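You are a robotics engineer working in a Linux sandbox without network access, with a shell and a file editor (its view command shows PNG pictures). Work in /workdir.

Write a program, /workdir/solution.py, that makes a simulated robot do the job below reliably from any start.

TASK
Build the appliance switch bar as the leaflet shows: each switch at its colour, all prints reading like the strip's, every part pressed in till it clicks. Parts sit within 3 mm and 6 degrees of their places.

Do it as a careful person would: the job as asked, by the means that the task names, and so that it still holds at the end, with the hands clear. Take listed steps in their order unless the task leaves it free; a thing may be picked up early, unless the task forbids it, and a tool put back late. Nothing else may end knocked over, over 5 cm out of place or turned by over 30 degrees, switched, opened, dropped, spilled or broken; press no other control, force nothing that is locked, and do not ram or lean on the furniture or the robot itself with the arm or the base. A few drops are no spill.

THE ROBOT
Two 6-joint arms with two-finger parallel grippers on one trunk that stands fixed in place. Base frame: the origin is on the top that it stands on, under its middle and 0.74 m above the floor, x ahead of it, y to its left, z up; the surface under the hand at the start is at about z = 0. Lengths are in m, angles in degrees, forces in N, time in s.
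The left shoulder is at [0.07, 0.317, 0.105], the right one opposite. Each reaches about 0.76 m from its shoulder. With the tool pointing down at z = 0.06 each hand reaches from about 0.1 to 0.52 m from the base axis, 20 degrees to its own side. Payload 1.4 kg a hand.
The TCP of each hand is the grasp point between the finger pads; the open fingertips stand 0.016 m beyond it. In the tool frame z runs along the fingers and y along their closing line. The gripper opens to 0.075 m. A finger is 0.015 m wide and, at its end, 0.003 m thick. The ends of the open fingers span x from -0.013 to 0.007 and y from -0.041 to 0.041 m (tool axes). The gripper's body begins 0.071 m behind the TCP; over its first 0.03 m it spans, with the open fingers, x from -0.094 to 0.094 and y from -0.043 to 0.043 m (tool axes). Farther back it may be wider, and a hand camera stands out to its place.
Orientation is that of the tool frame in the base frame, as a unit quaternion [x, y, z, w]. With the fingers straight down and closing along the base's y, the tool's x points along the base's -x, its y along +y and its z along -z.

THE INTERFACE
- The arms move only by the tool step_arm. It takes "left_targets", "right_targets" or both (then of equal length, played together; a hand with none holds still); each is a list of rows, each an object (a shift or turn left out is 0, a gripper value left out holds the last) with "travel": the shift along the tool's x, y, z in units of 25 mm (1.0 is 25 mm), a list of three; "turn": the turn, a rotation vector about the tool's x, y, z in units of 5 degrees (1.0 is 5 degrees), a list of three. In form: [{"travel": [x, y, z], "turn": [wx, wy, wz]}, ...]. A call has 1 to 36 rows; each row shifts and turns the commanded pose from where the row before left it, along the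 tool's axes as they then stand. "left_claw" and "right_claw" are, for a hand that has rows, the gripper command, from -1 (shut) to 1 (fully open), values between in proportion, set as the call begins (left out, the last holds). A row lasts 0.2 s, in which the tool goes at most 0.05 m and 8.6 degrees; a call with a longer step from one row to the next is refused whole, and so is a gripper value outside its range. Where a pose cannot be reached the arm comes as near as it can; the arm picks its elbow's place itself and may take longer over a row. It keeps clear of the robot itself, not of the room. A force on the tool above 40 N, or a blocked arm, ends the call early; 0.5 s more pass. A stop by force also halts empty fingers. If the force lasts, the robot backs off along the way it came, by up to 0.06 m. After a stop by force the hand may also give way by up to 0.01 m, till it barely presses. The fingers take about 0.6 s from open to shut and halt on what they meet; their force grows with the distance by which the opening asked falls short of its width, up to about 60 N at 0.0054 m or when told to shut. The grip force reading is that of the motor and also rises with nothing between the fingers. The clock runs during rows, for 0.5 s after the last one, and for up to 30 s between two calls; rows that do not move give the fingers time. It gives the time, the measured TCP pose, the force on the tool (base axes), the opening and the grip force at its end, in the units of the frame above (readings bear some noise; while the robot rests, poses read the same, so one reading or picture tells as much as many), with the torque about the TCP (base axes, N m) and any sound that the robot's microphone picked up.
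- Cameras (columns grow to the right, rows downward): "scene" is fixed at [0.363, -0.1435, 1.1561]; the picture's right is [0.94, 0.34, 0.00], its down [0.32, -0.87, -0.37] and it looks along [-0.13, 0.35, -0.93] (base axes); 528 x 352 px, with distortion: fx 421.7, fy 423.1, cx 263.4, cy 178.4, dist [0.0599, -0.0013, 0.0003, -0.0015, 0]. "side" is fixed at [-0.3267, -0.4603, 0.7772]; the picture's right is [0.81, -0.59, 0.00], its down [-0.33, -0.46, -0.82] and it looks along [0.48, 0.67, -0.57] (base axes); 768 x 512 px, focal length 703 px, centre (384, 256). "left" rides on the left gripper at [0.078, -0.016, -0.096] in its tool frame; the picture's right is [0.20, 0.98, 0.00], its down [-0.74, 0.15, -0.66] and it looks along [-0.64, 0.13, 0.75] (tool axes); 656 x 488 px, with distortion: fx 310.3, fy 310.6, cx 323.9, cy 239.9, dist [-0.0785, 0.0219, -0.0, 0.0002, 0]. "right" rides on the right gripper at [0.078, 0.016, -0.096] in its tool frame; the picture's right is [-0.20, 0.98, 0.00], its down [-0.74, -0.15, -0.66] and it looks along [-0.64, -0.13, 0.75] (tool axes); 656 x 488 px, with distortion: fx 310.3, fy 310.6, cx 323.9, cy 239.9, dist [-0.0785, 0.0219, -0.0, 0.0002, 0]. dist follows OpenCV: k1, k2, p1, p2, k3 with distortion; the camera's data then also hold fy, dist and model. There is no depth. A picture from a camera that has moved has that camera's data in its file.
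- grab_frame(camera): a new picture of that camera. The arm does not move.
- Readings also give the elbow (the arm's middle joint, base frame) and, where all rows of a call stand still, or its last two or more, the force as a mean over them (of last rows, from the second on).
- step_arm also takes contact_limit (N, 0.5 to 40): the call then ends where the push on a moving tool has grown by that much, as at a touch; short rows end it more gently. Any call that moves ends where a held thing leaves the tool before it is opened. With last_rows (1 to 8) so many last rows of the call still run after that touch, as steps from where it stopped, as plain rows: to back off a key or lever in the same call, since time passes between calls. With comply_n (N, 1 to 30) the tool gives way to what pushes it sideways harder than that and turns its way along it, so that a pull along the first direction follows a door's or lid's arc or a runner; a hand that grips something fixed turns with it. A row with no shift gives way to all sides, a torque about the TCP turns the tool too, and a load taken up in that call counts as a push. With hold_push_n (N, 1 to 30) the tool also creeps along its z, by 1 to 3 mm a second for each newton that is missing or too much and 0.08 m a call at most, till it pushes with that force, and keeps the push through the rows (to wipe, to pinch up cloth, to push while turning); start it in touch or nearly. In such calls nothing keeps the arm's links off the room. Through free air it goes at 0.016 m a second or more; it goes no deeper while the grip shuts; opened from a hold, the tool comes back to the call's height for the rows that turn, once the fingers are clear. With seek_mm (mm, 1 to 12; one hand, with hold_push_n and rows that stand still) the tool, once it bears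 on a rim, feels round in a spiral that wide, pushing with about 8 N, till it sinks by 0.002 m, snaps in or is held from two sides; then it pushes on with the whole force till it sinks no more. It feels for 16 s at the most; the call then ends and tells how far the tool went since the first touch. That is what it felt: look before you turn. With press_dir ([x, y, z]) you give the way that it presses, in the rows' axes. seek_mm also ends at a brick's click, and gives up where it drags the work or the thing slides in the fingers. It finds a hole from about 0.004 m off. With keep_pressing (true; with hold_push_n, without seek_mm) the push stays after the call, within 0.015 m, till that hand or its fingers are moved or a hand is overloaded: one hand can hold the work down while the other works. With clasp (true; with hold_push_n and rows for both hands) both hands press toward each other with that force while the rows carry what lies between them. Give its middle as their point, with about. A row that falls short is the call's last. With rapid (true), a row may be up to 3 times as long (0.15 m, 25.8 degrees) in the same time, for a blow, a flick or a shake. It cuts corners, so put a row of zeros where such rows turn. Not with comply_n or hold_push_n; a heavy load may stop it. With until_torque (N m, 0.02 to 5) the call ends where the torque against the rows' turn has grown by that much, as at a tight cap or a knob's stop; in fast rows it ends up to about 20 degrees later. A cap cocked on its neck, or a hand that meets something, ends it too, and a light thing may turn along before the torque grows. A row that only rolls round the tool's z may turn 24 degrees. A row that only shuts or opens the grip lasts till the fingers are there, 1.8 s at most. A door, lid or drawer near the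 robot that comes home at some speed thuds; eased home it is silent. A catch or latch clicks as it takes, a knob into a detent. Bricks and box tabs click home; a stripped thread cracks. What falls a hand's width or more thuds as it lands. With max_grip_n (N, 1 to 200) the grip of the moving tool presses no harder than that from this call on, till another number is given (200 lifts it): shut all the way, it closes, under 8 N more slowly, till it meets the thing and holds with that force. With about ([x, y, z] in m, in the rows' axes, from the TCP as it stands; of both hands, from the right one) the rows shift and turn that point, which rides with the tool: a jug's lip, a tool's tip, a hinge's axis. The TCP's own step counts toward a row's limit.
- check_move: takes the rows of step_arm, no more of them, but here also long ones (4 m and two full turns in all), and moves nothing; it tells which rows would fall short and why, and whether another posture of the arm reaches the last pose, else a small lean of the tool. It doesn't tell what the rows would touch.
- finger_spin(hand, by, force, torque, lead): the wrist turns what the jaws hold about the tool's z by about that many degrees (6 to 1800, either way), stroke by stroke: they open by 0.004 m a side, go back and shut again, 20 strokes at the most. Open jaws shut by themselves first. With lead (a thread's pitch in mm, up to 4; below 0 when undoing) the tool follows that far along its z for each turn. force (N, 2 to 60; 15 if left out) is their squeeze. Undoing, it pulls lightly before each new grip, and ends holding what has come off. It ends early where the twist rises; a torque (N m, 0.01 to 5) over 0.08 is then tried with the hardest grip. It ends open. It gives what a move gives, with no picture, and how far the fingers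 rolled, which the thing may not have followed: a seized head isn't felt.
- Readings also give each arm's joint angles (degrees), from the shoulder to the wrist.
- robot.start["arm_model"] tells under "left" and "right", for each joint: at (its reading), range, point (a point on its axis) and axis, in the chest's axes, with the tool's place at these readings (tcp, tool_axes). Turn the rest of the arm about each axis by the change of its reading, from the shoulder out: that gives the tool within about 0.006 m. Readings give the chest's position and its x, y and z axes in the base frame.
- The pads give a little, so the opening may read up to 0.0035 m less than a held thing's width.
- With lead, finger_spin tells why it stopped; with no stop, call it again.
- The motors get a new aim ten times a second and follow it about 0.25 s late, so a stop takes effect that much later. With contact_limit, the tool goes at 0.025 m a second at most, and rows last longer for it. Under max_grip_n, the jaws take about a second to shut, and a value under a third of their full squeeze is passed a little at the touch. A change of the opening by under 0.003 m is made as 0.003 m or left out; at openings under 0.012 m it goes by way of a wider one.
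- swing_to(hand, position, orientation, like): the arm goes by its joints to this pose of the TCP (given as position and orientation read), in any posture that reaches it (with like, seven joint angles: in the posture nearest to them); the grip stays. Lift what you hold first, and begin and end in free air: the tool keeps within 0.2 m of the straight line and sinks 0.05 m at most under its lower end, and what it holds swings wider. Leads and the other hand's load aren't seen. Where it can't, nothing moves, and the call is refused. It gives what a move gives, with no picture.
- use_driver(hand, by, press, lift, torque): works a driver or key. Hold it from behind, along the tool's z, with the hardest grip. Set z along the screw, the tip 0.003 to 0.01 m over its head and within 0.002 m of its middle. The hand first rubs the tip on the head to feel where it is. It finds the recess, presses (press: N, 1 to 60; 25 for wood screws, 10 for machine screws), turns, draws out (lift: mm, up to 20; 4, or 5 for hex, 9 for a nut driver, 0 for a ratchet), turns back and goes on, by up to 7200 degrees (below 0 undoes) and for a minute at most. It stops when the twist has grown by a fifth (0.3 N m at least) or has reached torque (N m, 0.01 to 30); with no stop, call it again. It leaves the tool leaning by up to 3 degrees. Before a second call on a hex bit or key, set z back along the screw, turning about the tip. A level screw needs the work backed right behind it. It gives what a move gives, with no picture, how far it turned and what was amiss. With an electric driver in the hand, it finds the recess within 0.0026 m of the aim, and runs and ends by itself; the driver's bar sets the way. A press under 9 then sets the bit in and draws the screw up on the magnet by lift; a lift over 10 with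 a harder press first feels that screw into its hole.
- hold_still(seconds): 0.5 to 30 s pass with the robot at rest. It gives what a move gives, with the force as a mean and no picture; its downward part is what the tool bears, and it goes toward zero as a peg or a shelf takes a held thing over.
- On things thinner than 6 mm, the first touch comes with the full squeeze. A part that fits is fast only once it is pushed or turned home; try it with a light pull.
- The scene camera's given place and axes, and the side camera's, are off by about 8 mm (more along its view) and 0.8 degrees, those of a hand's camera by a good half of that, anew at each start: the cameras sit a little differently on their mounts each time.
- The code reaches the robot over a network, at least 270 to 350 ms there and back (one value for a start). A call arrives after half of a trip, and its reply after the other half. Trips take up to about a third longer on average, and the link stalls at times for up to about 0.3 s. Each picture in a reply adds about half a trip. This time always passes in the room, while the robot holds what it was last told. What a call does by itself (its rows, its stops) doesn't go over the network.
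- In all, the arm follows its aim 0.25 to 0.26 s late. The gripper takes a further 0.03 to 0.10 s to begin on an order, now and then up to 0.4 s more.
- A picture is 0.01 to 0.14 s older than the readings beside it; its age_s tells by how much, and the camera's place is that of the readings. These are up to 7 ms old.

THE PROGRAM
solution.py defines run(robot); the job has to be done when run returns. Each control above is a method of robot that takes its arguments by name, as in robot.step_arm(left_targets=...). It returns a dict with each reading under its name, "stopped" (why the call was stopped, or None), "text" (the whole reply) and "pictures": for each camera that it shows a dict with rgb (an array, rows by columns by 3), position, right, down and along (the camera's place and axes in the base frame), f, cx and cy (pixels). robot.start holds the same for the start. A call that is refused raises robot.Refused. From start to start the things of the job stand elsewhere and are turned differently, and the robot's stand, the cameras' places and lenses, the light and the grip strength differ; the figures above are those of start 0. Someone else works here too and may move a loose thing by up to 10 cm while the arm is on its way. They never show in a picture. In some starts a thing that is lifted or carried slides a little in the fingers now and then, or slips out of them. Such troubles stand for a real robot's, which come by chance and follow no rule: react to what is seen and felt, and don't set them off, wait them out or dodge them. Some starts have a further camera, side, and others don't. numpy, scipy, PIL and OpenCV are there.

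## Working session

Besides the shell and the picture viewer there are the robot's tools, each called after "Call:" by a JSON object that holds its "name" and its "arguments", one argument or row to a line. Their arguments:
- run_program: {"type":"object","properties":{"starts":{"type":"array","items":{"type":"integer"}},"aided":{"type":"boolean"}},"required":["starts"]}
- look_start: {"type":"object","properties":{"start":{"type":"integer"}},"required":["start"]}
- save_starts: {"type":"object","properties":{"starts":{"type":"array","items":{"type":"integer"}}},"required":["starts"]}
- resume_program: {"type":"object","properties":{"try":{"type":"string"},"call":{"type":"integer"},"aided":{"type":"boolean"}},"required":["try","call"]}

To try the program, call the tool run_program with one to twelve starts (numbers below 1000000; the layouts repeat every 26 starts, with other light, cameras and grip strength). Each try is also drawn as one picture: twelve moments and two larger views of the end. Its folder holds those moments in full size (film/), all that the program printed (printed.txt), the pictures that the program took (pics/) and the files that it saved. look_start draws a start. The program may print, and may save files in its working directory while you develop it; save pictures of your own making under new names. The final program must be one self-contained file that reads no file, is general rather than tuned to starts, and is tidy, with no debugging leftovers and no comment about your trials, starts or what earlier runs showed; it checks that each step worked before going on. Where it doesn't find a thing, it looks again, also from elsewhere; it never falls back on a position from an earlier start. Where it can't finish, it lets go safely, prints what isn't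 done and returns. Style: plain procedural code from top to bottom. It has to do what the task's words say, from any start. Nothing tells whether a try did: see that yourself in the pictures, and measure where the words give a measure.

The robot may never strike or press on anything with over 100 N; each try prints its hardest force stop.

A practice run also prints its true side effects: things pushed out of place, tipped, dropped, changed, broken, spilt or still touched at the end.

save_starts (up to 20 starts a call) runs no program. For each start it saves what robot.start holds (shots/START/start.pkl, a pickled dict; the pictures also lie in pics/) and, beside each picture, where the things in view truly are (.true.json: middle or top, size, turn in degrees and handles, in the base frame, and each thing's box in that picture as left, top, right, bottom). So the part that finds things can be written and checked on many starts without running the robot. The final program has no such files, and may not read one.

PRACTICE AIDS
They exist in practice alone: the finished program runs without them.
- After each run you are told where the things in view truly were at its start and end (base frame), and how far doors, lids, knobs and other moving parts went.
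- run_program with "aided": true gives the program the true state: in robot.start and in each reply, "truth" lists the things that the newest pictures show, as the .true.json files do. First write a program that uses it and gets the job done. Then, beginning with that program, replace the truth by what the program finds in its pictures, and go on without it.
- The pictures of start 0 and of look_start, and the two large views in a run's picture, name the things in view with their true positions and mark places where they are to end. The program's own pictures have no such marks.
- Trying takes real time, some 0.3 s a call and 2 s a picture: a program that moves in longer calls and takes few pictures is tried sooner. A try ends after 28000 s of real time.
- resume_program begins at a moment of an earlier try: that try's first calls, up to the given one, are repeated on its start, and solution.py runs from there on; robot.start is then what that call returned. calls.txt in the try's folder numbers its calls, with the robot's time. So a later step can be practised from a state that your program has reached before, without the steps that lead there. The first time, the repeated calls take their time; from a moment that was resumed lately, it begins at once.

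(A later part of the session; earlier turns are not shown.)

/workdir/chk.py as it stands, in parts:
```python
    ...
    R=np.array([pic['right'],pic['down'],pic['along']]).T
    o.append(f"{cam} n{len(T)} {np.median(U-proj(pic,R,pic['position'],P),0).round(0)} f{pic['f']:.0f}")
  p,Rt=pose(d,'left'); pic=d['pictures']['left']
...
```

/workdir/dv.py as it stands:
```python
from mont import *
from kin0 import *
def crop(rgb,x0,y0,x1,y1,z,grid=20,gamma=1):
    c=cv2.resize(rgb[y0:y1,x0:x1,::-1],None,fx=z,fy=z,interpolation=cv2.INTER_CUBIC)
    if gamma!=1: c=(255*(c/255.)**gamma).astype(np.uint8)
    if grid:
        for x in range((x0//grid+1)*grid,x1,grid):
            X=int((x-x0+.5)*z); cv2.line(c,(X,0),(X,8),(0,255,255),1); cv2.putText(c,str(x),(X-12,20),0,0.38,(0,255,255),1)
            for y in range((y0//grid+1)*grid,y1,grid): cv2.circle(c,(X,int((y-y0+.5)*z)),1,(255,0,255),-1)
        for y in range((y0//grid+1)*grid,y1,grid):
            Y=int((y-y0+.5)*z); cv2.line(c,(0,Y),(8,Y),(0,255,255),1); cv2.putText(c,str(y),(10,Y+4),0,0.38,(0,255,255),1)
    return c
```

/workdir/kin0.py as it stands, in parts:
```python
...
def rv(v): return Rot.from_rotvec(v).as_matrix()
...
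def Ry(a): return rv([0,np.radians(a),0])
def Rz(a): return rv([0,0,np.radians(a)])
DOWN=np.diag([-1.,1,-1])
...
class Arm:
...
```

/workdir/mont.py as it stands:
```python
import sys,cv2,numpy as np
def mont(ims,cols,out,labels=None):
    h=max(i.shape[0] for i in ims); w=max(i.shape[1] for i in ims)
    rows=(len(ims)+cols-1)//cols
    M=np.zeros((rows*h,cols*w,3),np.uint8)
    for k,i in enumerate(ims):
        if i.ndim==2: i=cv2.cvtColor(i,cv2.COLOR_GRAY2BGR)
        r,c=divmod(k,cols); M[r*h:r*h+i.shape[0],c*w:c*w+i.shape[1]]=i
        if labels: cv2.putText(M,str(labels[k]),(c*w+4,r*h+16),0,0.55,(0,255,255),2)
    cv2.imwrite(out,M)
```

View /workdir/v/a.png

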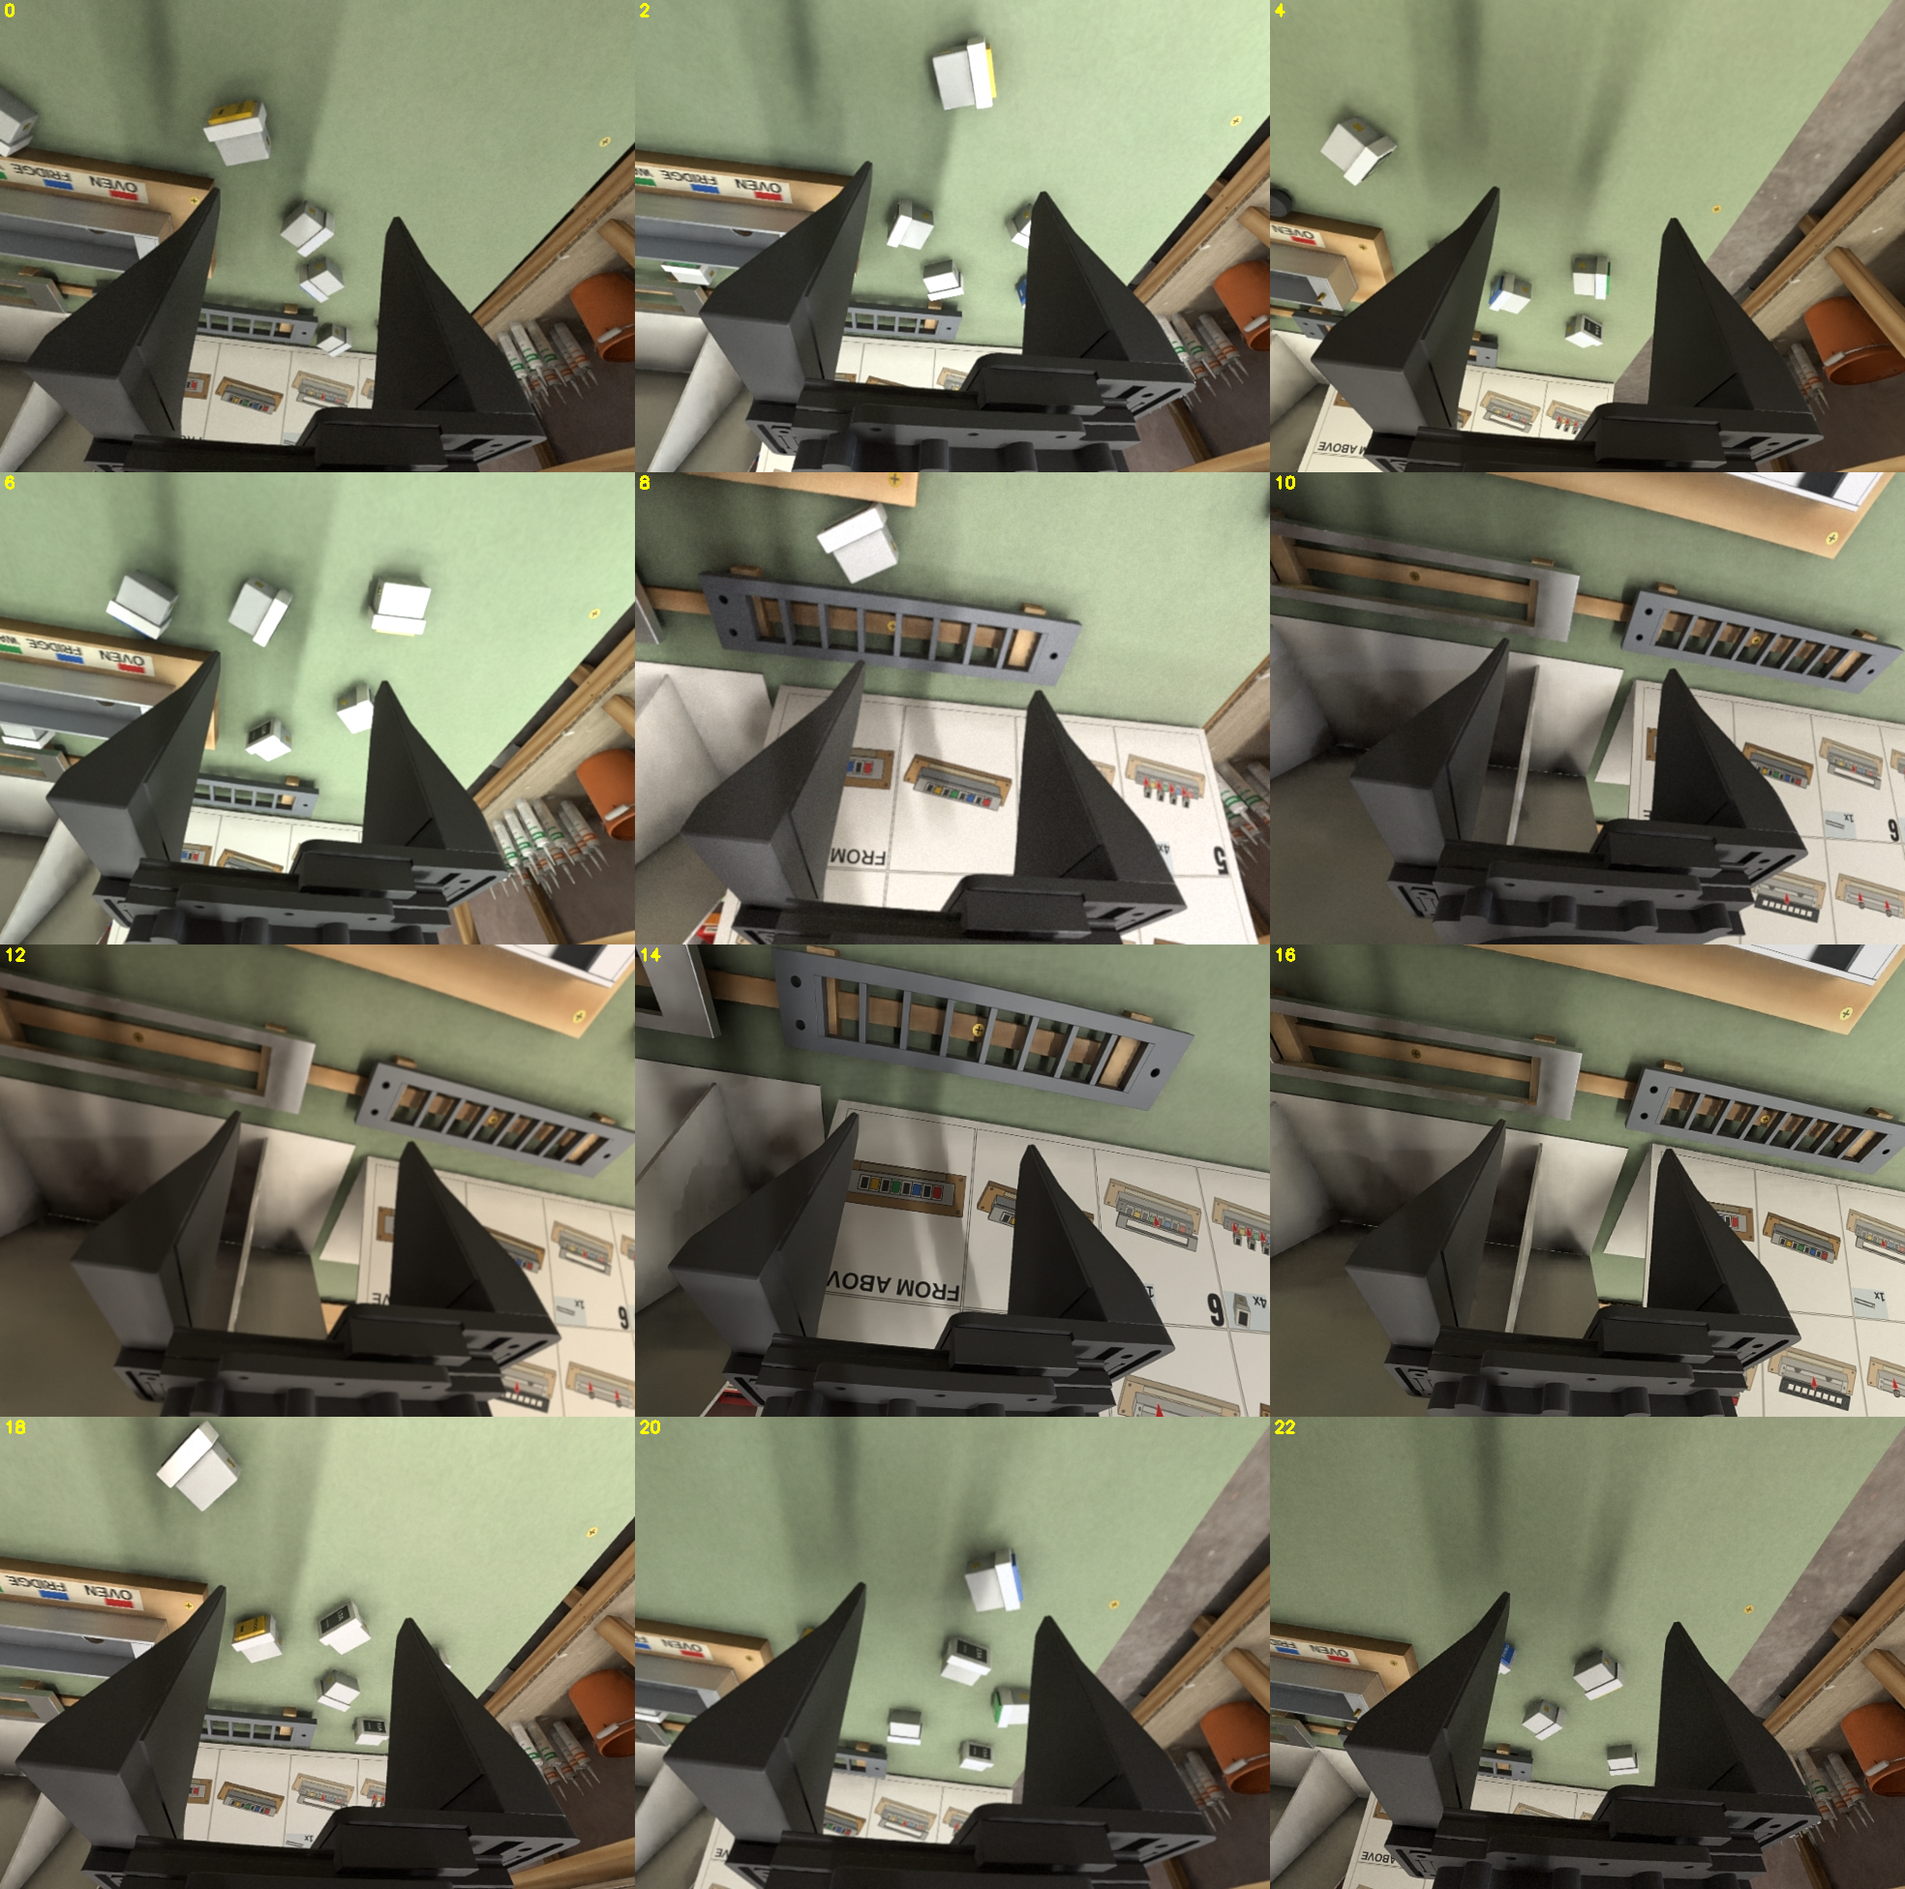

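```bash
cd /workdir; python3 -c "
from dv import *
log=pickle.load(open('runs/004_start0/log.pkl','rb'))
P=[l[1]['pictures']['left'] for l in log if l[0]=='pic' and 'left' in l[1]['pictures']]
s,lg=pickle.load(open('runs/005_start0/log.pkl','rb'))
a=crop(lg[9][2]['pictures']['left']['rgb'],10,170,600,488,2.5,gamma=0.5)
b=crop(P[3]['rgb'],110,170,520,488,2.5,gamma=0.5)
c=crop(P[5]['rgb'],230,190,410,508,2.5,gamma=0.5)
M=np.zeros((1600,1480,3),np.uint8); M[:a.shape[0],:a.shape[1]]=a; M[800:800+b.shape[0],:b.shape[1]]=b; M[800:800+c.shape[0],1028:1028+c.shape[1]]=c
cv2.imwrite('v/a.png',M)
"
```

```text
(no output)
```

View /workdir/v/a.png

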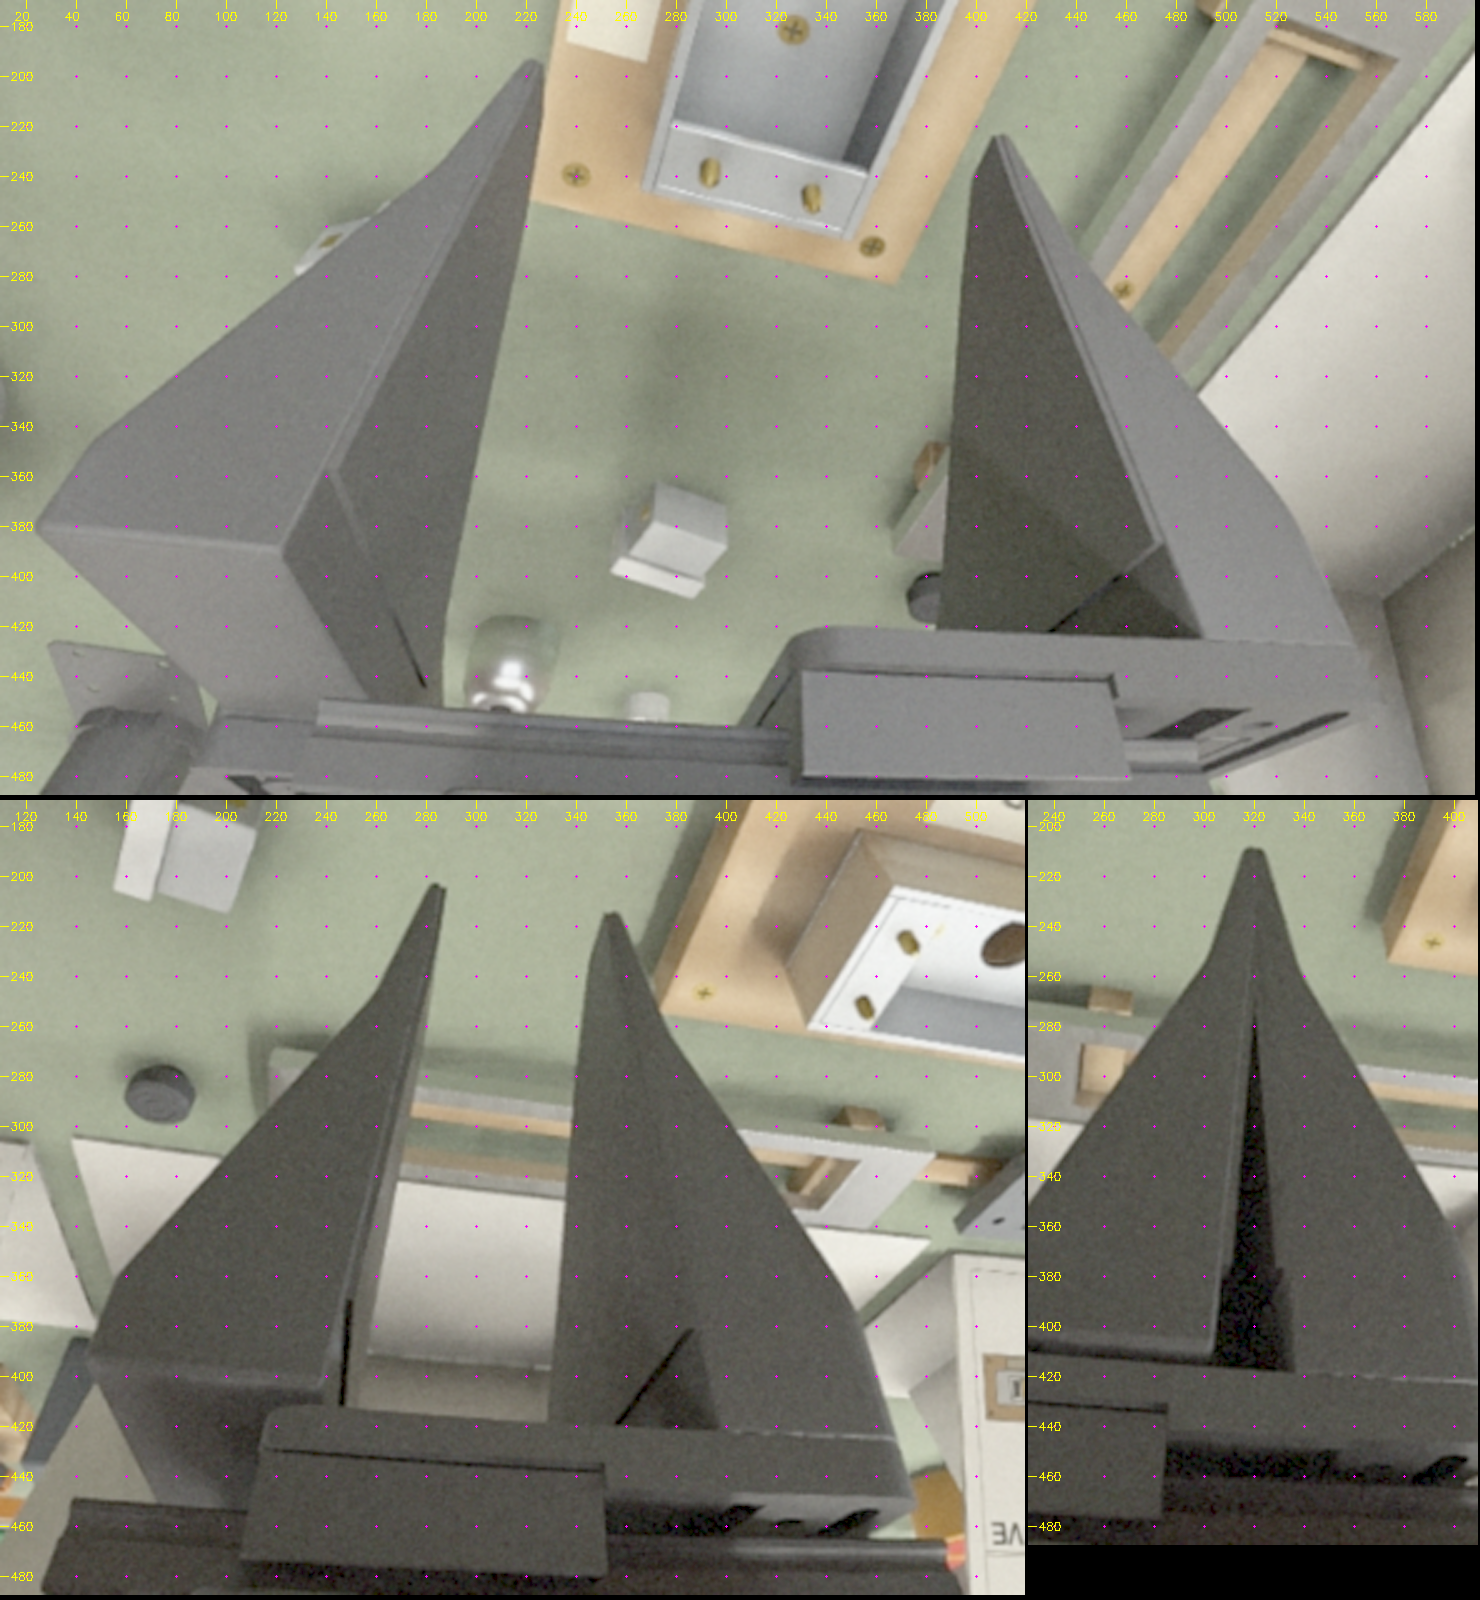

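```bash
cd /workdir; cat > ef.py <<'E'
from dv import *
from scipy.optimize import least_squares
from types import SimpleNamespace as NS
def T(R=np.eye(3),p=(0,0,0)):
    M=np.eye(4); M[:3,:3]=R; M[:3,3]=p; return M
inv=np.linalg.inv
def ap(M,P): return np.asarray(P)@M[:3,:3].T+M[:3,3]
def tw(x): return T(rv(np.radians(x[3:6])),np.asarray(x[:3])/1000)
def untw(M): return np.r_[M[:3,3]*1000,np.degrees(Rot.from_matrix(M[:3,:3]).as_rotvec())]
def camT(pic): return T(Rot.from_matrix(np.array([pic['right'],pic['down'],pic['along']]).T).as_matrix(),pic['position'])
def proj(pic,X):
    x=X[...,:2]/np.maximum(X[...,2:],1e-3); k1,k2,p1,p2,k3=pic.get('dist',np.zeros(5)); r2=np.minimum((x**2).sum(-1),4)
    a,b=x[...,0],x[...,1]; g=1+k1*r2+k2*r2**2
    return np.stack([(a*g+2*p1*a*b+p2*(r2+2*a*a))*pic['f']+pic['cx'],(b*g+p1*(r2+2*b*b)+2*p2*a*b)*pic.get('fy',pic['f'])+pic['cy']],-1)
def boxe(x0,x1,y0,y1,z0,z1):
    return rect(x0,x1,y0,y1,z0)+rect(x0,x1,y0,y1,z1)+[((x,y,z0),(x,y,z1)) for x in (x0,x1) for y in (y0,y1)]
def rect(x0,x1,y0,y1,z):
    c=[(x0,y0,z),(x1,y0,z),(x1,y1,z),(x0,y1,z)]; return [(c[i],c[(i+1)%4]) for i in range(4)]
def ring(x,y,z,r,n=16):
    a=np.linspace(0,2*np.pi,n+1); r=r/np.cos(np.pi/n); c=[(x+r*np.cos(t),y+r*np.sin(t),z) for t in a]; return list(zip(c[:-1],c[1:]))
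def sample(E,counts=None,step=3):
    E=np.array(E,float); L=np.linalg.norm(E[:,1]-E[:,0],axis=1)
    if counts is None: counts=np.maximum(1,(L/step).astype(int))
    idx=np.repeat(np.arange(len(E)),counts); t=np.concatenate([(np.arange(n)+.5)/n for n in counts])
    D=E[idx,1]-E[idx,0]
    return (E[idx,0]+t[:,None]*D)/1000,D/np.linalg.norm(D,axis=1)[:,None],counts
def hidden(P,eye,solids):
    S=np.array(solids,float)/1000; lo=S[:,0::2]+1e-4; hi=S[:,1::2]-1e-4
    D=eye-P; D=np.where(np.abs(D)<1e-9,1e-9,D)[:,None]
    a=(lo-P[:,None])/D; b=(hi-P[:,None])/D
    t0=np.minimum(a,b).max(2); t1=np.maximum(a,b).min(2)
    return ((t1>np.maximum(t0,0))&(t0<1)).any(1)
def match(pic,M,P,D,solids,reach,mask=None,thr=6):
    img=pic.setdefault('flt',cv2.GaussianBlur(pic['rgb'].astype(np.float32),(0,0),0.6)); H,W=img.shape[:2]
    X=ap(M,P); uv=proj(pic,X); t=proj(pic,ap(M,P+D*1e-3))-uv; tl=np.linalg.norm(t,axis=1); t/=tl[:,None]+1e-9
    ok=(X[:,2]>0.02)&(uv[:,0]>4)&(uv[:,1]>4)&(uv[:,0]<W-5)&(uv[:,1]<H-5)&(tl>0.3)
    if solids: ok&=~hidden(P,inv(M)[:3,3],solids)
    if mask is not None: ok[ok]&=mask[uv[ok,1].astype(int),uv[ok,0].astype(int)]==0
    i=np.flatnonzero(ok); uv=uv[i]; t=t[i]; n=np.c_[-t[:,1],t[:,0]]
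    if len(i)==0: return i,n,uv,np.zeros(0),np.zeros(0)
    s=np.arange(-reach-2,reach+3.)
    prof=0
    for k in (-2,0,2):
        g=(uv[:,None]+k*t[:,None]+s[None,:,None]*n[:,None]).astype(np.float32)
        prof=prof+cv2.remap(img,g[...,0],g[...,1],cv2.INTER_LINEAR,borderMode=cv2.BORDER_REPLICATE)/3
    G=np.linalg.norm(prof[:,2:]-prof[:,:-2],axis=2)/2
    m=G[:,1:-1]; pk=(m>=G[:,:-2])&(m>G[:,2:]); ss=s[2:-2]
    sc=pk*np.sqrt(m)*np.exp(-.5*(ss/(0.7*reach))**2)*(m>thr); j=sc.argmax(1); r=np.arange(len(i))
    a,b,c=G[r,j],G[r,j+1],G[r,j+2]; off=ss[j]+.5*(a-c)/np.minimum(a-2*b+c,-1e-6)
    w=(sc[r,j]>0)*np.minimum(1,b/(3*thr))
    return i,n,uv+np.where(w>0,off,0)[:,None]*n,w,b
def refine(pic,M0,P,D,solids,sig,mask=None,reaches=(16,16,10,10,6,6,4,3,2,2),x=None):
    x=np.zeros(6) if x is None else x; sig=np.array(sig,float)
    for reach in reaches:
        i,n,tg,w,_=match(pic,M0@tw(x),P,D,solids,reach,mask)
        if len(i)<5: return M0@tw(x),0
        f=lambda x:((proj(pic,ap(M0@tw(x),P[i]))-tg)*n).sum(1)
        for it in range(3):
            r=f(x); J=np.stack([(f(x+e*1e-2)-r)/1e-2 for e in np.eye(6)],1); c=reach/4
            ww=w/(1+(r/c)**2)**2/c**2/4
            x=x-np.linalg.solve(J.T@(J*ww[:,None])+np.diag(1/sig**2),J.T@(ww*r)+x/sig**2)
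    return M0@tw(x),float(((w>0)&(np.abs(r)<0.8)).mean())
def draw(pic,M,P,solids,z=1,img=None,col=(0,0,255),mask=None):
    if img is None: img=cv2.resize(pic['rgb'][:,:,::-1],None,fx=z,fy=z,interpolation=cv2.INTER_CUBIC)
    ok=~hidden(P,inv(M)[:3,3],solids) if solids else np.ones(len(P),bool)
    for u in proj(pic,ap(M,P[ok])):
        if abs(u).max()<2000: cv2.circle(img,tuple(((u+.5)*z-.5).round().astype(int)),1 if z>1.5 else 0,col,-1)
    return img
def ba(views,model,P0,prior,rounds=(4,3,2,2),fixed=()):
    # views: dict(pic,M,mask,arg,sig,M0)
    K=[k for k in P0 if k not in fixed]; p=dict(P0)
    for reach in rounds:
        data=[]
        for v in views:
            E,S=model(NS(**p),v.get('arg')); P,D,cn=sample(E)
            i,n,tg,w,_=match(v['pic'],v['M'],P,D,S,reach,v.get('mask')); data.append((cn,i,n,tg,w))
        for it in range(4):
            N=len(K); A=np.zeros((N+6*len(views),)*2); b=np.zeros(len(A)); rs=[]
            for k,(v,(cn,i,n,tg,w)) in enumerate(zip(views,data)):
                f=lambda p,M:((proj(v['pic'],ap(M,sample(model(NS(**p),v.get('arg'))[0],cn)[0][i]))-tg)*n).sum(1)
                r=f(p,v['M']); J=np.stack([(f({**p,q:p[q]+.01},v['M'])-r)/.01 for q in K]+[(f(p,v['M']@tw(e*.01))-r)/.01 for e in np.eye(6)],1)
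                ww=w/(1+(r/(reach/4))**2)**2; ix=np.r_[np.arange(N),N+6*k+np.arange(6)]
                A[np.ix_(ix,ix)]+=J.T@(J*ww[:,None]); b[ix]+=J.T@(ww*r); rs.append(r[w>0])
                if 'sig' in v:
                    s2=1/np.array(v['sig'])**2; A[ix[N:],ix[N:]]+=s2; b[ix[N:]]+=s2*untw(inv(v['M0'])@v['M'])
                else: A[ix[N:],ix[N:]]+=1e-3
            for j,q in enumerate(K): s2=1/prior.get(q,5)**2; A[j,j]+=s2; b[j]+=s2*(p[q]-P0[q])
            d=-np.linalg.solve(A,b)
            for j,q in enumerate(K): p[q]+=d[j]
            for k,v in enumerate(views): v['M']=v['M']@tw(d[N+6*k:][:6])
        print('reach',reach,'med',np.median(np.abs(np.concatenate(rs))).round(3))
    print({k:round(float(v),2) for k,v in p.items()}); return p
E
cat > m1.py <<'E'
from ef import *
s,log=pickle.load(open('runs/005_start0/log.pkl','rb'))
mask=np.zeros((488,656),np.uint8)
cv2.fillPoly(mask,[np.array([(222,188),(232,195),(230,230),(192,450),(300,452),(325,415),(380,415),(393,240),(407,217),(415,220),(442,264),(526,362),(570,440),(520,488),(80,488),(88,445),(18,382),(45,340),(182,233)])],1)
P0=dict(bl=162.9,bv0=-55.3,bv1=56.2,bz=18,L=129,W=25.9,H=50.1,su0=-112.1,su1=113,sv0=-52.5,sv1=-32.2,hu=61.2,hr=10,fz=22,iu=109.4,iw=22.9,pv0=-40.1,pv1=-33.5,pw=11.6,pitch=26.5,
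 gx=-155,gy=135,gL=129,gW=27,gH=21,gT=9,sw=11,sl=16,gp=26.5,gu=118,gv=13,gr=3.2,gyaw=0,bz0=0)
def model(g,arg=None):
    E=boxe(-g.bl,g.bl,g.bv0,g.bv1,g.bz0,g.bz)+boxe(-g.L,g.L,-g.W,g.W,g.bz,g.H)+rect(-g.iu,g.iu,-g.iw,g.iw,g.H)+rect(g.su0,g.su1,g.sv0,g.sv1,g.bz)
    for k in range(4): u=(2*k-3.5)*g.pitch; E+=rect(u-g.pw,u+g.pw,g.pv0,g.pv1,g.bz)
    E+=ring(g.hu,0,g.fz,g.hr)+ring(-g.hu,0,g.fz,g.hr)
    S=[(-g.bl,g.bl,g.bv0,g.bv1,g.bz0,g.bz),(-g.L,g.L,-g.W,-g.iw,0,g.H),(-g.L,g.L,g.iw,g.W,0,g.H),(-g.L,-g.iu,-g.W,g.W,0,g.H),(g.iu,g.L,-g.W,g.W,0,g.H)]
    G=boxe(-g.gL,g.gL,-g.gW,g.gW,g.gH-g.gT,g.gH)+ring(-g.gu,0,g.gH,g.gr,8)+ring(g.gu,g.gv,g.gH,g.gr,8)+ring(g.gu,-g.gv,g.gH,g.gr,8)
    for k in range(8): u=(k-3.5)*g.gp; G+=rect(u-g.sw,u+g.sw,-g.sl,g.sl,g.gH)
    G=np.array(G)@Rz(g.gyaw).T+(g.gx,g.gy,0); S.append((g.gx-g.gL+.3,g.gx+g.gL-.3,g.gy-g.gW+.3,g.gy+g.gW-.3,g.gH-g.gT,g.gH))
    return E+list(G),S
B=T(Rz(-90),(0.285,0.31,0))
if __name__=='__main__':
  views=[]; E,S=model(NS(**P0)); P,D,_=sample(E)
  for tag,r,g in log[6:]:
    pic=g['pictures']['left']; M0=inv(camT(pic))@B
    M,sc=refine(pic,M0,P,D,S,[10]*3+[3]*3,mask); print(round(sc,2),end=' ')
    views.append(dict(pic=pic,M=M,mask=mask,sc=sc))
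  good=[v for v in views if v['sc']>0.33]
  p=ba(good,model,P0,{},fixed=('gL','gH'))
  E,S=model(NS(**p)); P,D,_=sample(E)
  for v in views:
    M0=inv(camT(v['pic']))@B; v['M'],v['sc']=refine(v['pic'],M0,P,D,S,[10]*3+[3]*3,mask); print(round(v['sc'],2),end=' ')
  good=[v for v in views if v['sc']>0.5]
  p=ba(good,model,p,{},fixed=('gL','gH'))
  E,S=model(NS(**p)); P,D,_=sample(E)
  mont([draw(views[k]['pic'],views[k]['M'],P,S,1.5) for k in (7,14,22,25)],2,'v/a.png')
  for v in good: print(untw(inv(camT(v['pic']))@B@inv(v['M'])).round(1))
E
time python3 m1.py
```

```text
0.78 0.72 0.76 0.79 0.67 0.71 0.72 0.73 0.72 0.69 0.64 0.69 0.63 0.68 0.67 0.67 0.4 0.54 0.47 0.51 0.56 0.61 0.54 0.29 0.35 0.35 0.48 0.45 0.41 0.32 reach 4 med 0.257
reach 3 med 0.151
reach 2 med 0.127
reach 2 med 0.125
{'bl': 159.84, 'bv0': -54.9, 'bv1': 54.79, 'bz': 18.12, 'L': 127.94, 'W': 25.78, 'H': 47.95, 'su0': -110.2, 'su1': 110.25, 'sv0': -52.13, 'sv1': -31.86, 'hu': 60.01, 'hr': 10.01, 'fz': 21.92, 'iu': 109.01, 'iw': 23.22, 'pv0': -40.05, 'pv1': -33.39, 'pw': 11.14, 'pitch': 26.03, 'gx': -155.03, 'gy': 134.93, 'gL': 129.0, 'gW': 27.04, 'gH': 21.0, 'gT': 8.53, 'sw': 10.91, 'sl': 16.94, 'gp': 26.02, 'gu': 117.05, 'gv': 11.97, 'gr': 2.67, 'gyaw': -0.01, 'bz0': -0.13}
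0.88 0.9 0.88 0.93 0.96 0.93 0.95 0.52 0.91 0.89 0.56 0.96 0.5 0.88 0.96 0.92 0.89 0.43 0.47 0.95 0.83 0.97 0.97 0.37 0.85 0.79 0.94 0.4 0.9 0.83 reach 4 med 0.138
reach 3 med 0.131
reach 2 med 0.121
reach 2 med 0.119
{'bl': 159.84, 'bv0': -54.86, 'bv1': 54.84, 'bz': 18.01, 'L': 127.9, 'W': 25.78, 'H': 47.84, 'su0': -110.15, 'su1': 110.2, 'sv0': -52.08, 'sv1': -31.81, 'hu': 60.0, 'hr': 10.01, 'fz': 21.79, 'iu': 109.03, 'iw': 23.22, 'pv0': -40.01, 'pv1': -33.33, 'pw': 11.14, 'pitch': 26.02, 'gx': -155.02, 'gy': 134.94, 'gL': 129.0, 'gW': 27.06, 'gH': 21.0, 'gT': 8.53, 'sw': 10.91, 'sl': 16.97, 'gp': 26.02, 'gu': 117.05, 'gv': 11.99, 'gr': 2.7, 'gyaw': -0.01, 'bz0': -0.1}
[ 3.  -3.7  8.3 -0.2  0.4 -0.4]
[ 4.  -5.8  7.2  0.2  0.5 -0.1]
[ 1.  -4.5  7.5 -0.   0.5  0. ]
[ 2.9 -8.8  6.8 -0.5  0.4 -0.4]
[ 1.  -3.5  7.6 -0.2  0.1 -0.2]
[ 0.5 -4.2  7.1  0.1  0.  -0.1]
[ 2.8 -8.   8.5 -0.2  0.4 -0.7]
[-1.7 -7.1  1.2 -1.5 -0.1 -0.4]
[ 2.7 -6.5  6.5  0.1  0.1 -0.2]
[ 0.9 -4.9  6.6  0.2  0.1 -0.1]
[ 1.9 -8.4  7.6 -0.6  0.4 -0.5]
[ 1.2 -3.6  7.2 -0.2 -0.2 -0.3]
[-0.1 -4.1  6.3  0.2 -0.2 -0.2]
[ 2.3 -8.2  8.6 -0.4  0.3 -0.7]
[ 1.8 -4.5  8.2 -0.5 -0.1 -0.4]
[ 1.5 -6.3  7.3 -0.2 -0.  -0.5]
[ 2.8 -6.8  8.3 -0.8  0.2 -0.7]
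[-0.1 -3.9  6.3  0.3 -0.4 -0.2]
[ 1.6 -8.   9.1 -0.7  0.4 -0.5]
[ 2.2 -4.4  7.5 -0.3 -0.1 -0.4]
[-0.1 -4.2  5.7  0.4  0.2 -0.1]
[ 2.9 -7.3  7.3 -0.7  0.2 -0.5]
[ 3.2 -4.6  7.7 -0.3 -0.1 -0.7]
[-0.5 -3.8  5.8  0.5  0.  -0.2]
[ 2.5 -7.6  7.9 -0.8  0.1 -0.7]
real	0m35.367s
user	1m2.524s
sys	0m0.222s
```

View /workdir/v/a.png

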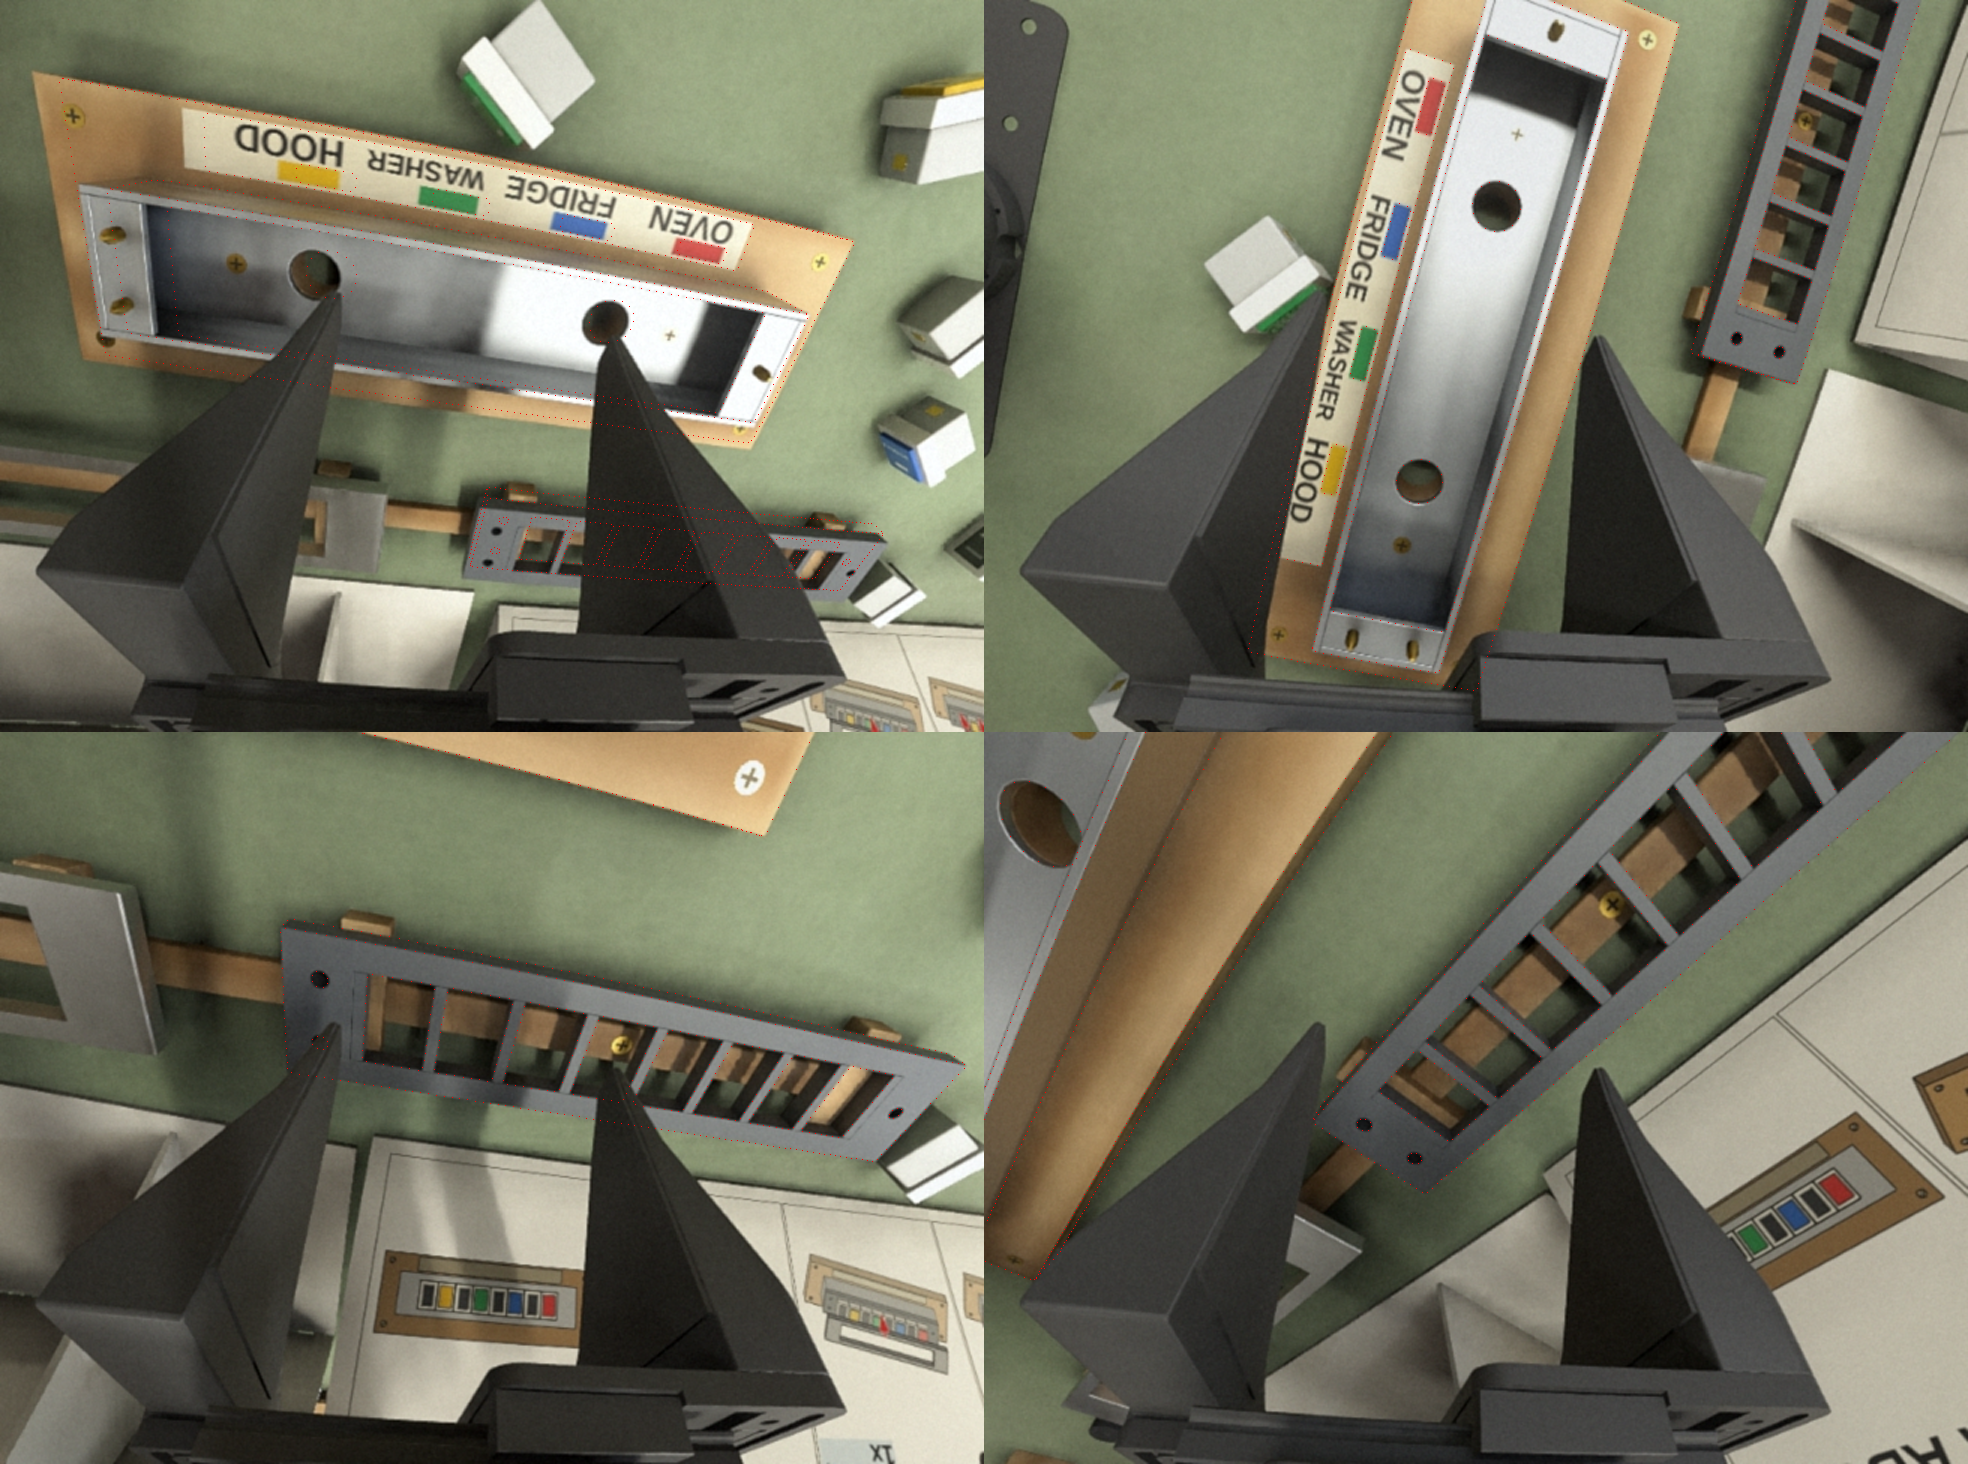

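```bash
cd /workdir; cat > e4.py <<'E'
def run(robot):
    log=[]; L={}; arm=Arm(robot.start,'left')
    truth={(t['name'],tuple(t['centre'])):t for t in robot.start['truth']} if isinstance(robot.start['truth'],list) else print(robot.start['truth'])
    truth=list(truth.values())
    def swing(p,R,tag):
        try: r=robot.swing_to(hand='left',position=list(map(float,p)),orientation=list(map(float,Rot.from_matrix(R).as_quat())))
        except robot.Refused as e: return False
        if r['stopped']: print(tag,r['stopped'])
        L['r']=r
        return True
    def pic(tag,t=None):
        time.sleep(0.2)
        g=robot.grab_frame(camera='left')
        log.append((tag,{k:v for k,v in L['r'].items() if k!='text'},g,t))
    robot.step_arm(left_targets=[{'travel':[0,0,-1]}]*1)
    swing([0.12,0.55,0.12],Rz(75)@DOWN,'f')
    for c in (1,0.5,0,-0.5,-0.85):
        L['r']=robot.step_arm(left_targets=[{}]*3,left_claw=c); pic('fing')
    L['r']=robot.step_arm(left_targets=[{}]*3,left_claw=1)
    for y in (0.22,0.31,0.40):
        for yaw,tilt in ((0,15),(0,-10),(85,10),(-85,10),(85,35),(-85,35)):
            if swing([0.28,y,0.10],Rz(yaw)@Ry(tilt)@DOWN,f'{y} {yaw} {tilt}'): pic('box')
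    for p,yaw,tilt in (([0.41,0.46,0.07],0,0),([0.41,0.5,0.07],85,10),([0.38,0.2,0.08],0,-10),([0.38,0.12,0.08],0,-10),([0.38,0.15,0.08],-85,10),([0.3,0.05,0.08],45,0),([0.2,0.1,0.08],20,0),([0.2,0.5,0.08],-20,0),([0.35,0.6,0.08],-45,0)):
        if swing(p,Rz(yaw)@Ry(tilt)@DOWN,'x'): pic('box2')
    things=[t for t in truth if 'module' in t['name'] or 'grommet' in t['name']]
    things.sort(key=lambda t:-np.arctan2(t['centre'][1]-0.3,t['centre'][0]-0.06))
    for t in things:
        c=np.array(t['centre']); az=np.degrees(np.arctan2(c[1]-0.3,c[0]-0.06))
        if np.hypot(c[0]-0.06,c[1]-0.3)<0.17 or (c[0]>0.39 and c[1]<0.35): continue
        for d,tilt in ((-85,0),(0,-10),(85,0)):
            if 'grommet' in t['name'] and d>0: continue
            if swing(c+[0,0,0.065],Rz(az+d)@Ry(tilt)@DOWN,t['name']): pic('mod',t)
    pickle.dump((robot.start,log),open('log.pkl','wb'))
E
cat kin0.py e4.py > solution.py
```

```text
(no output)
```

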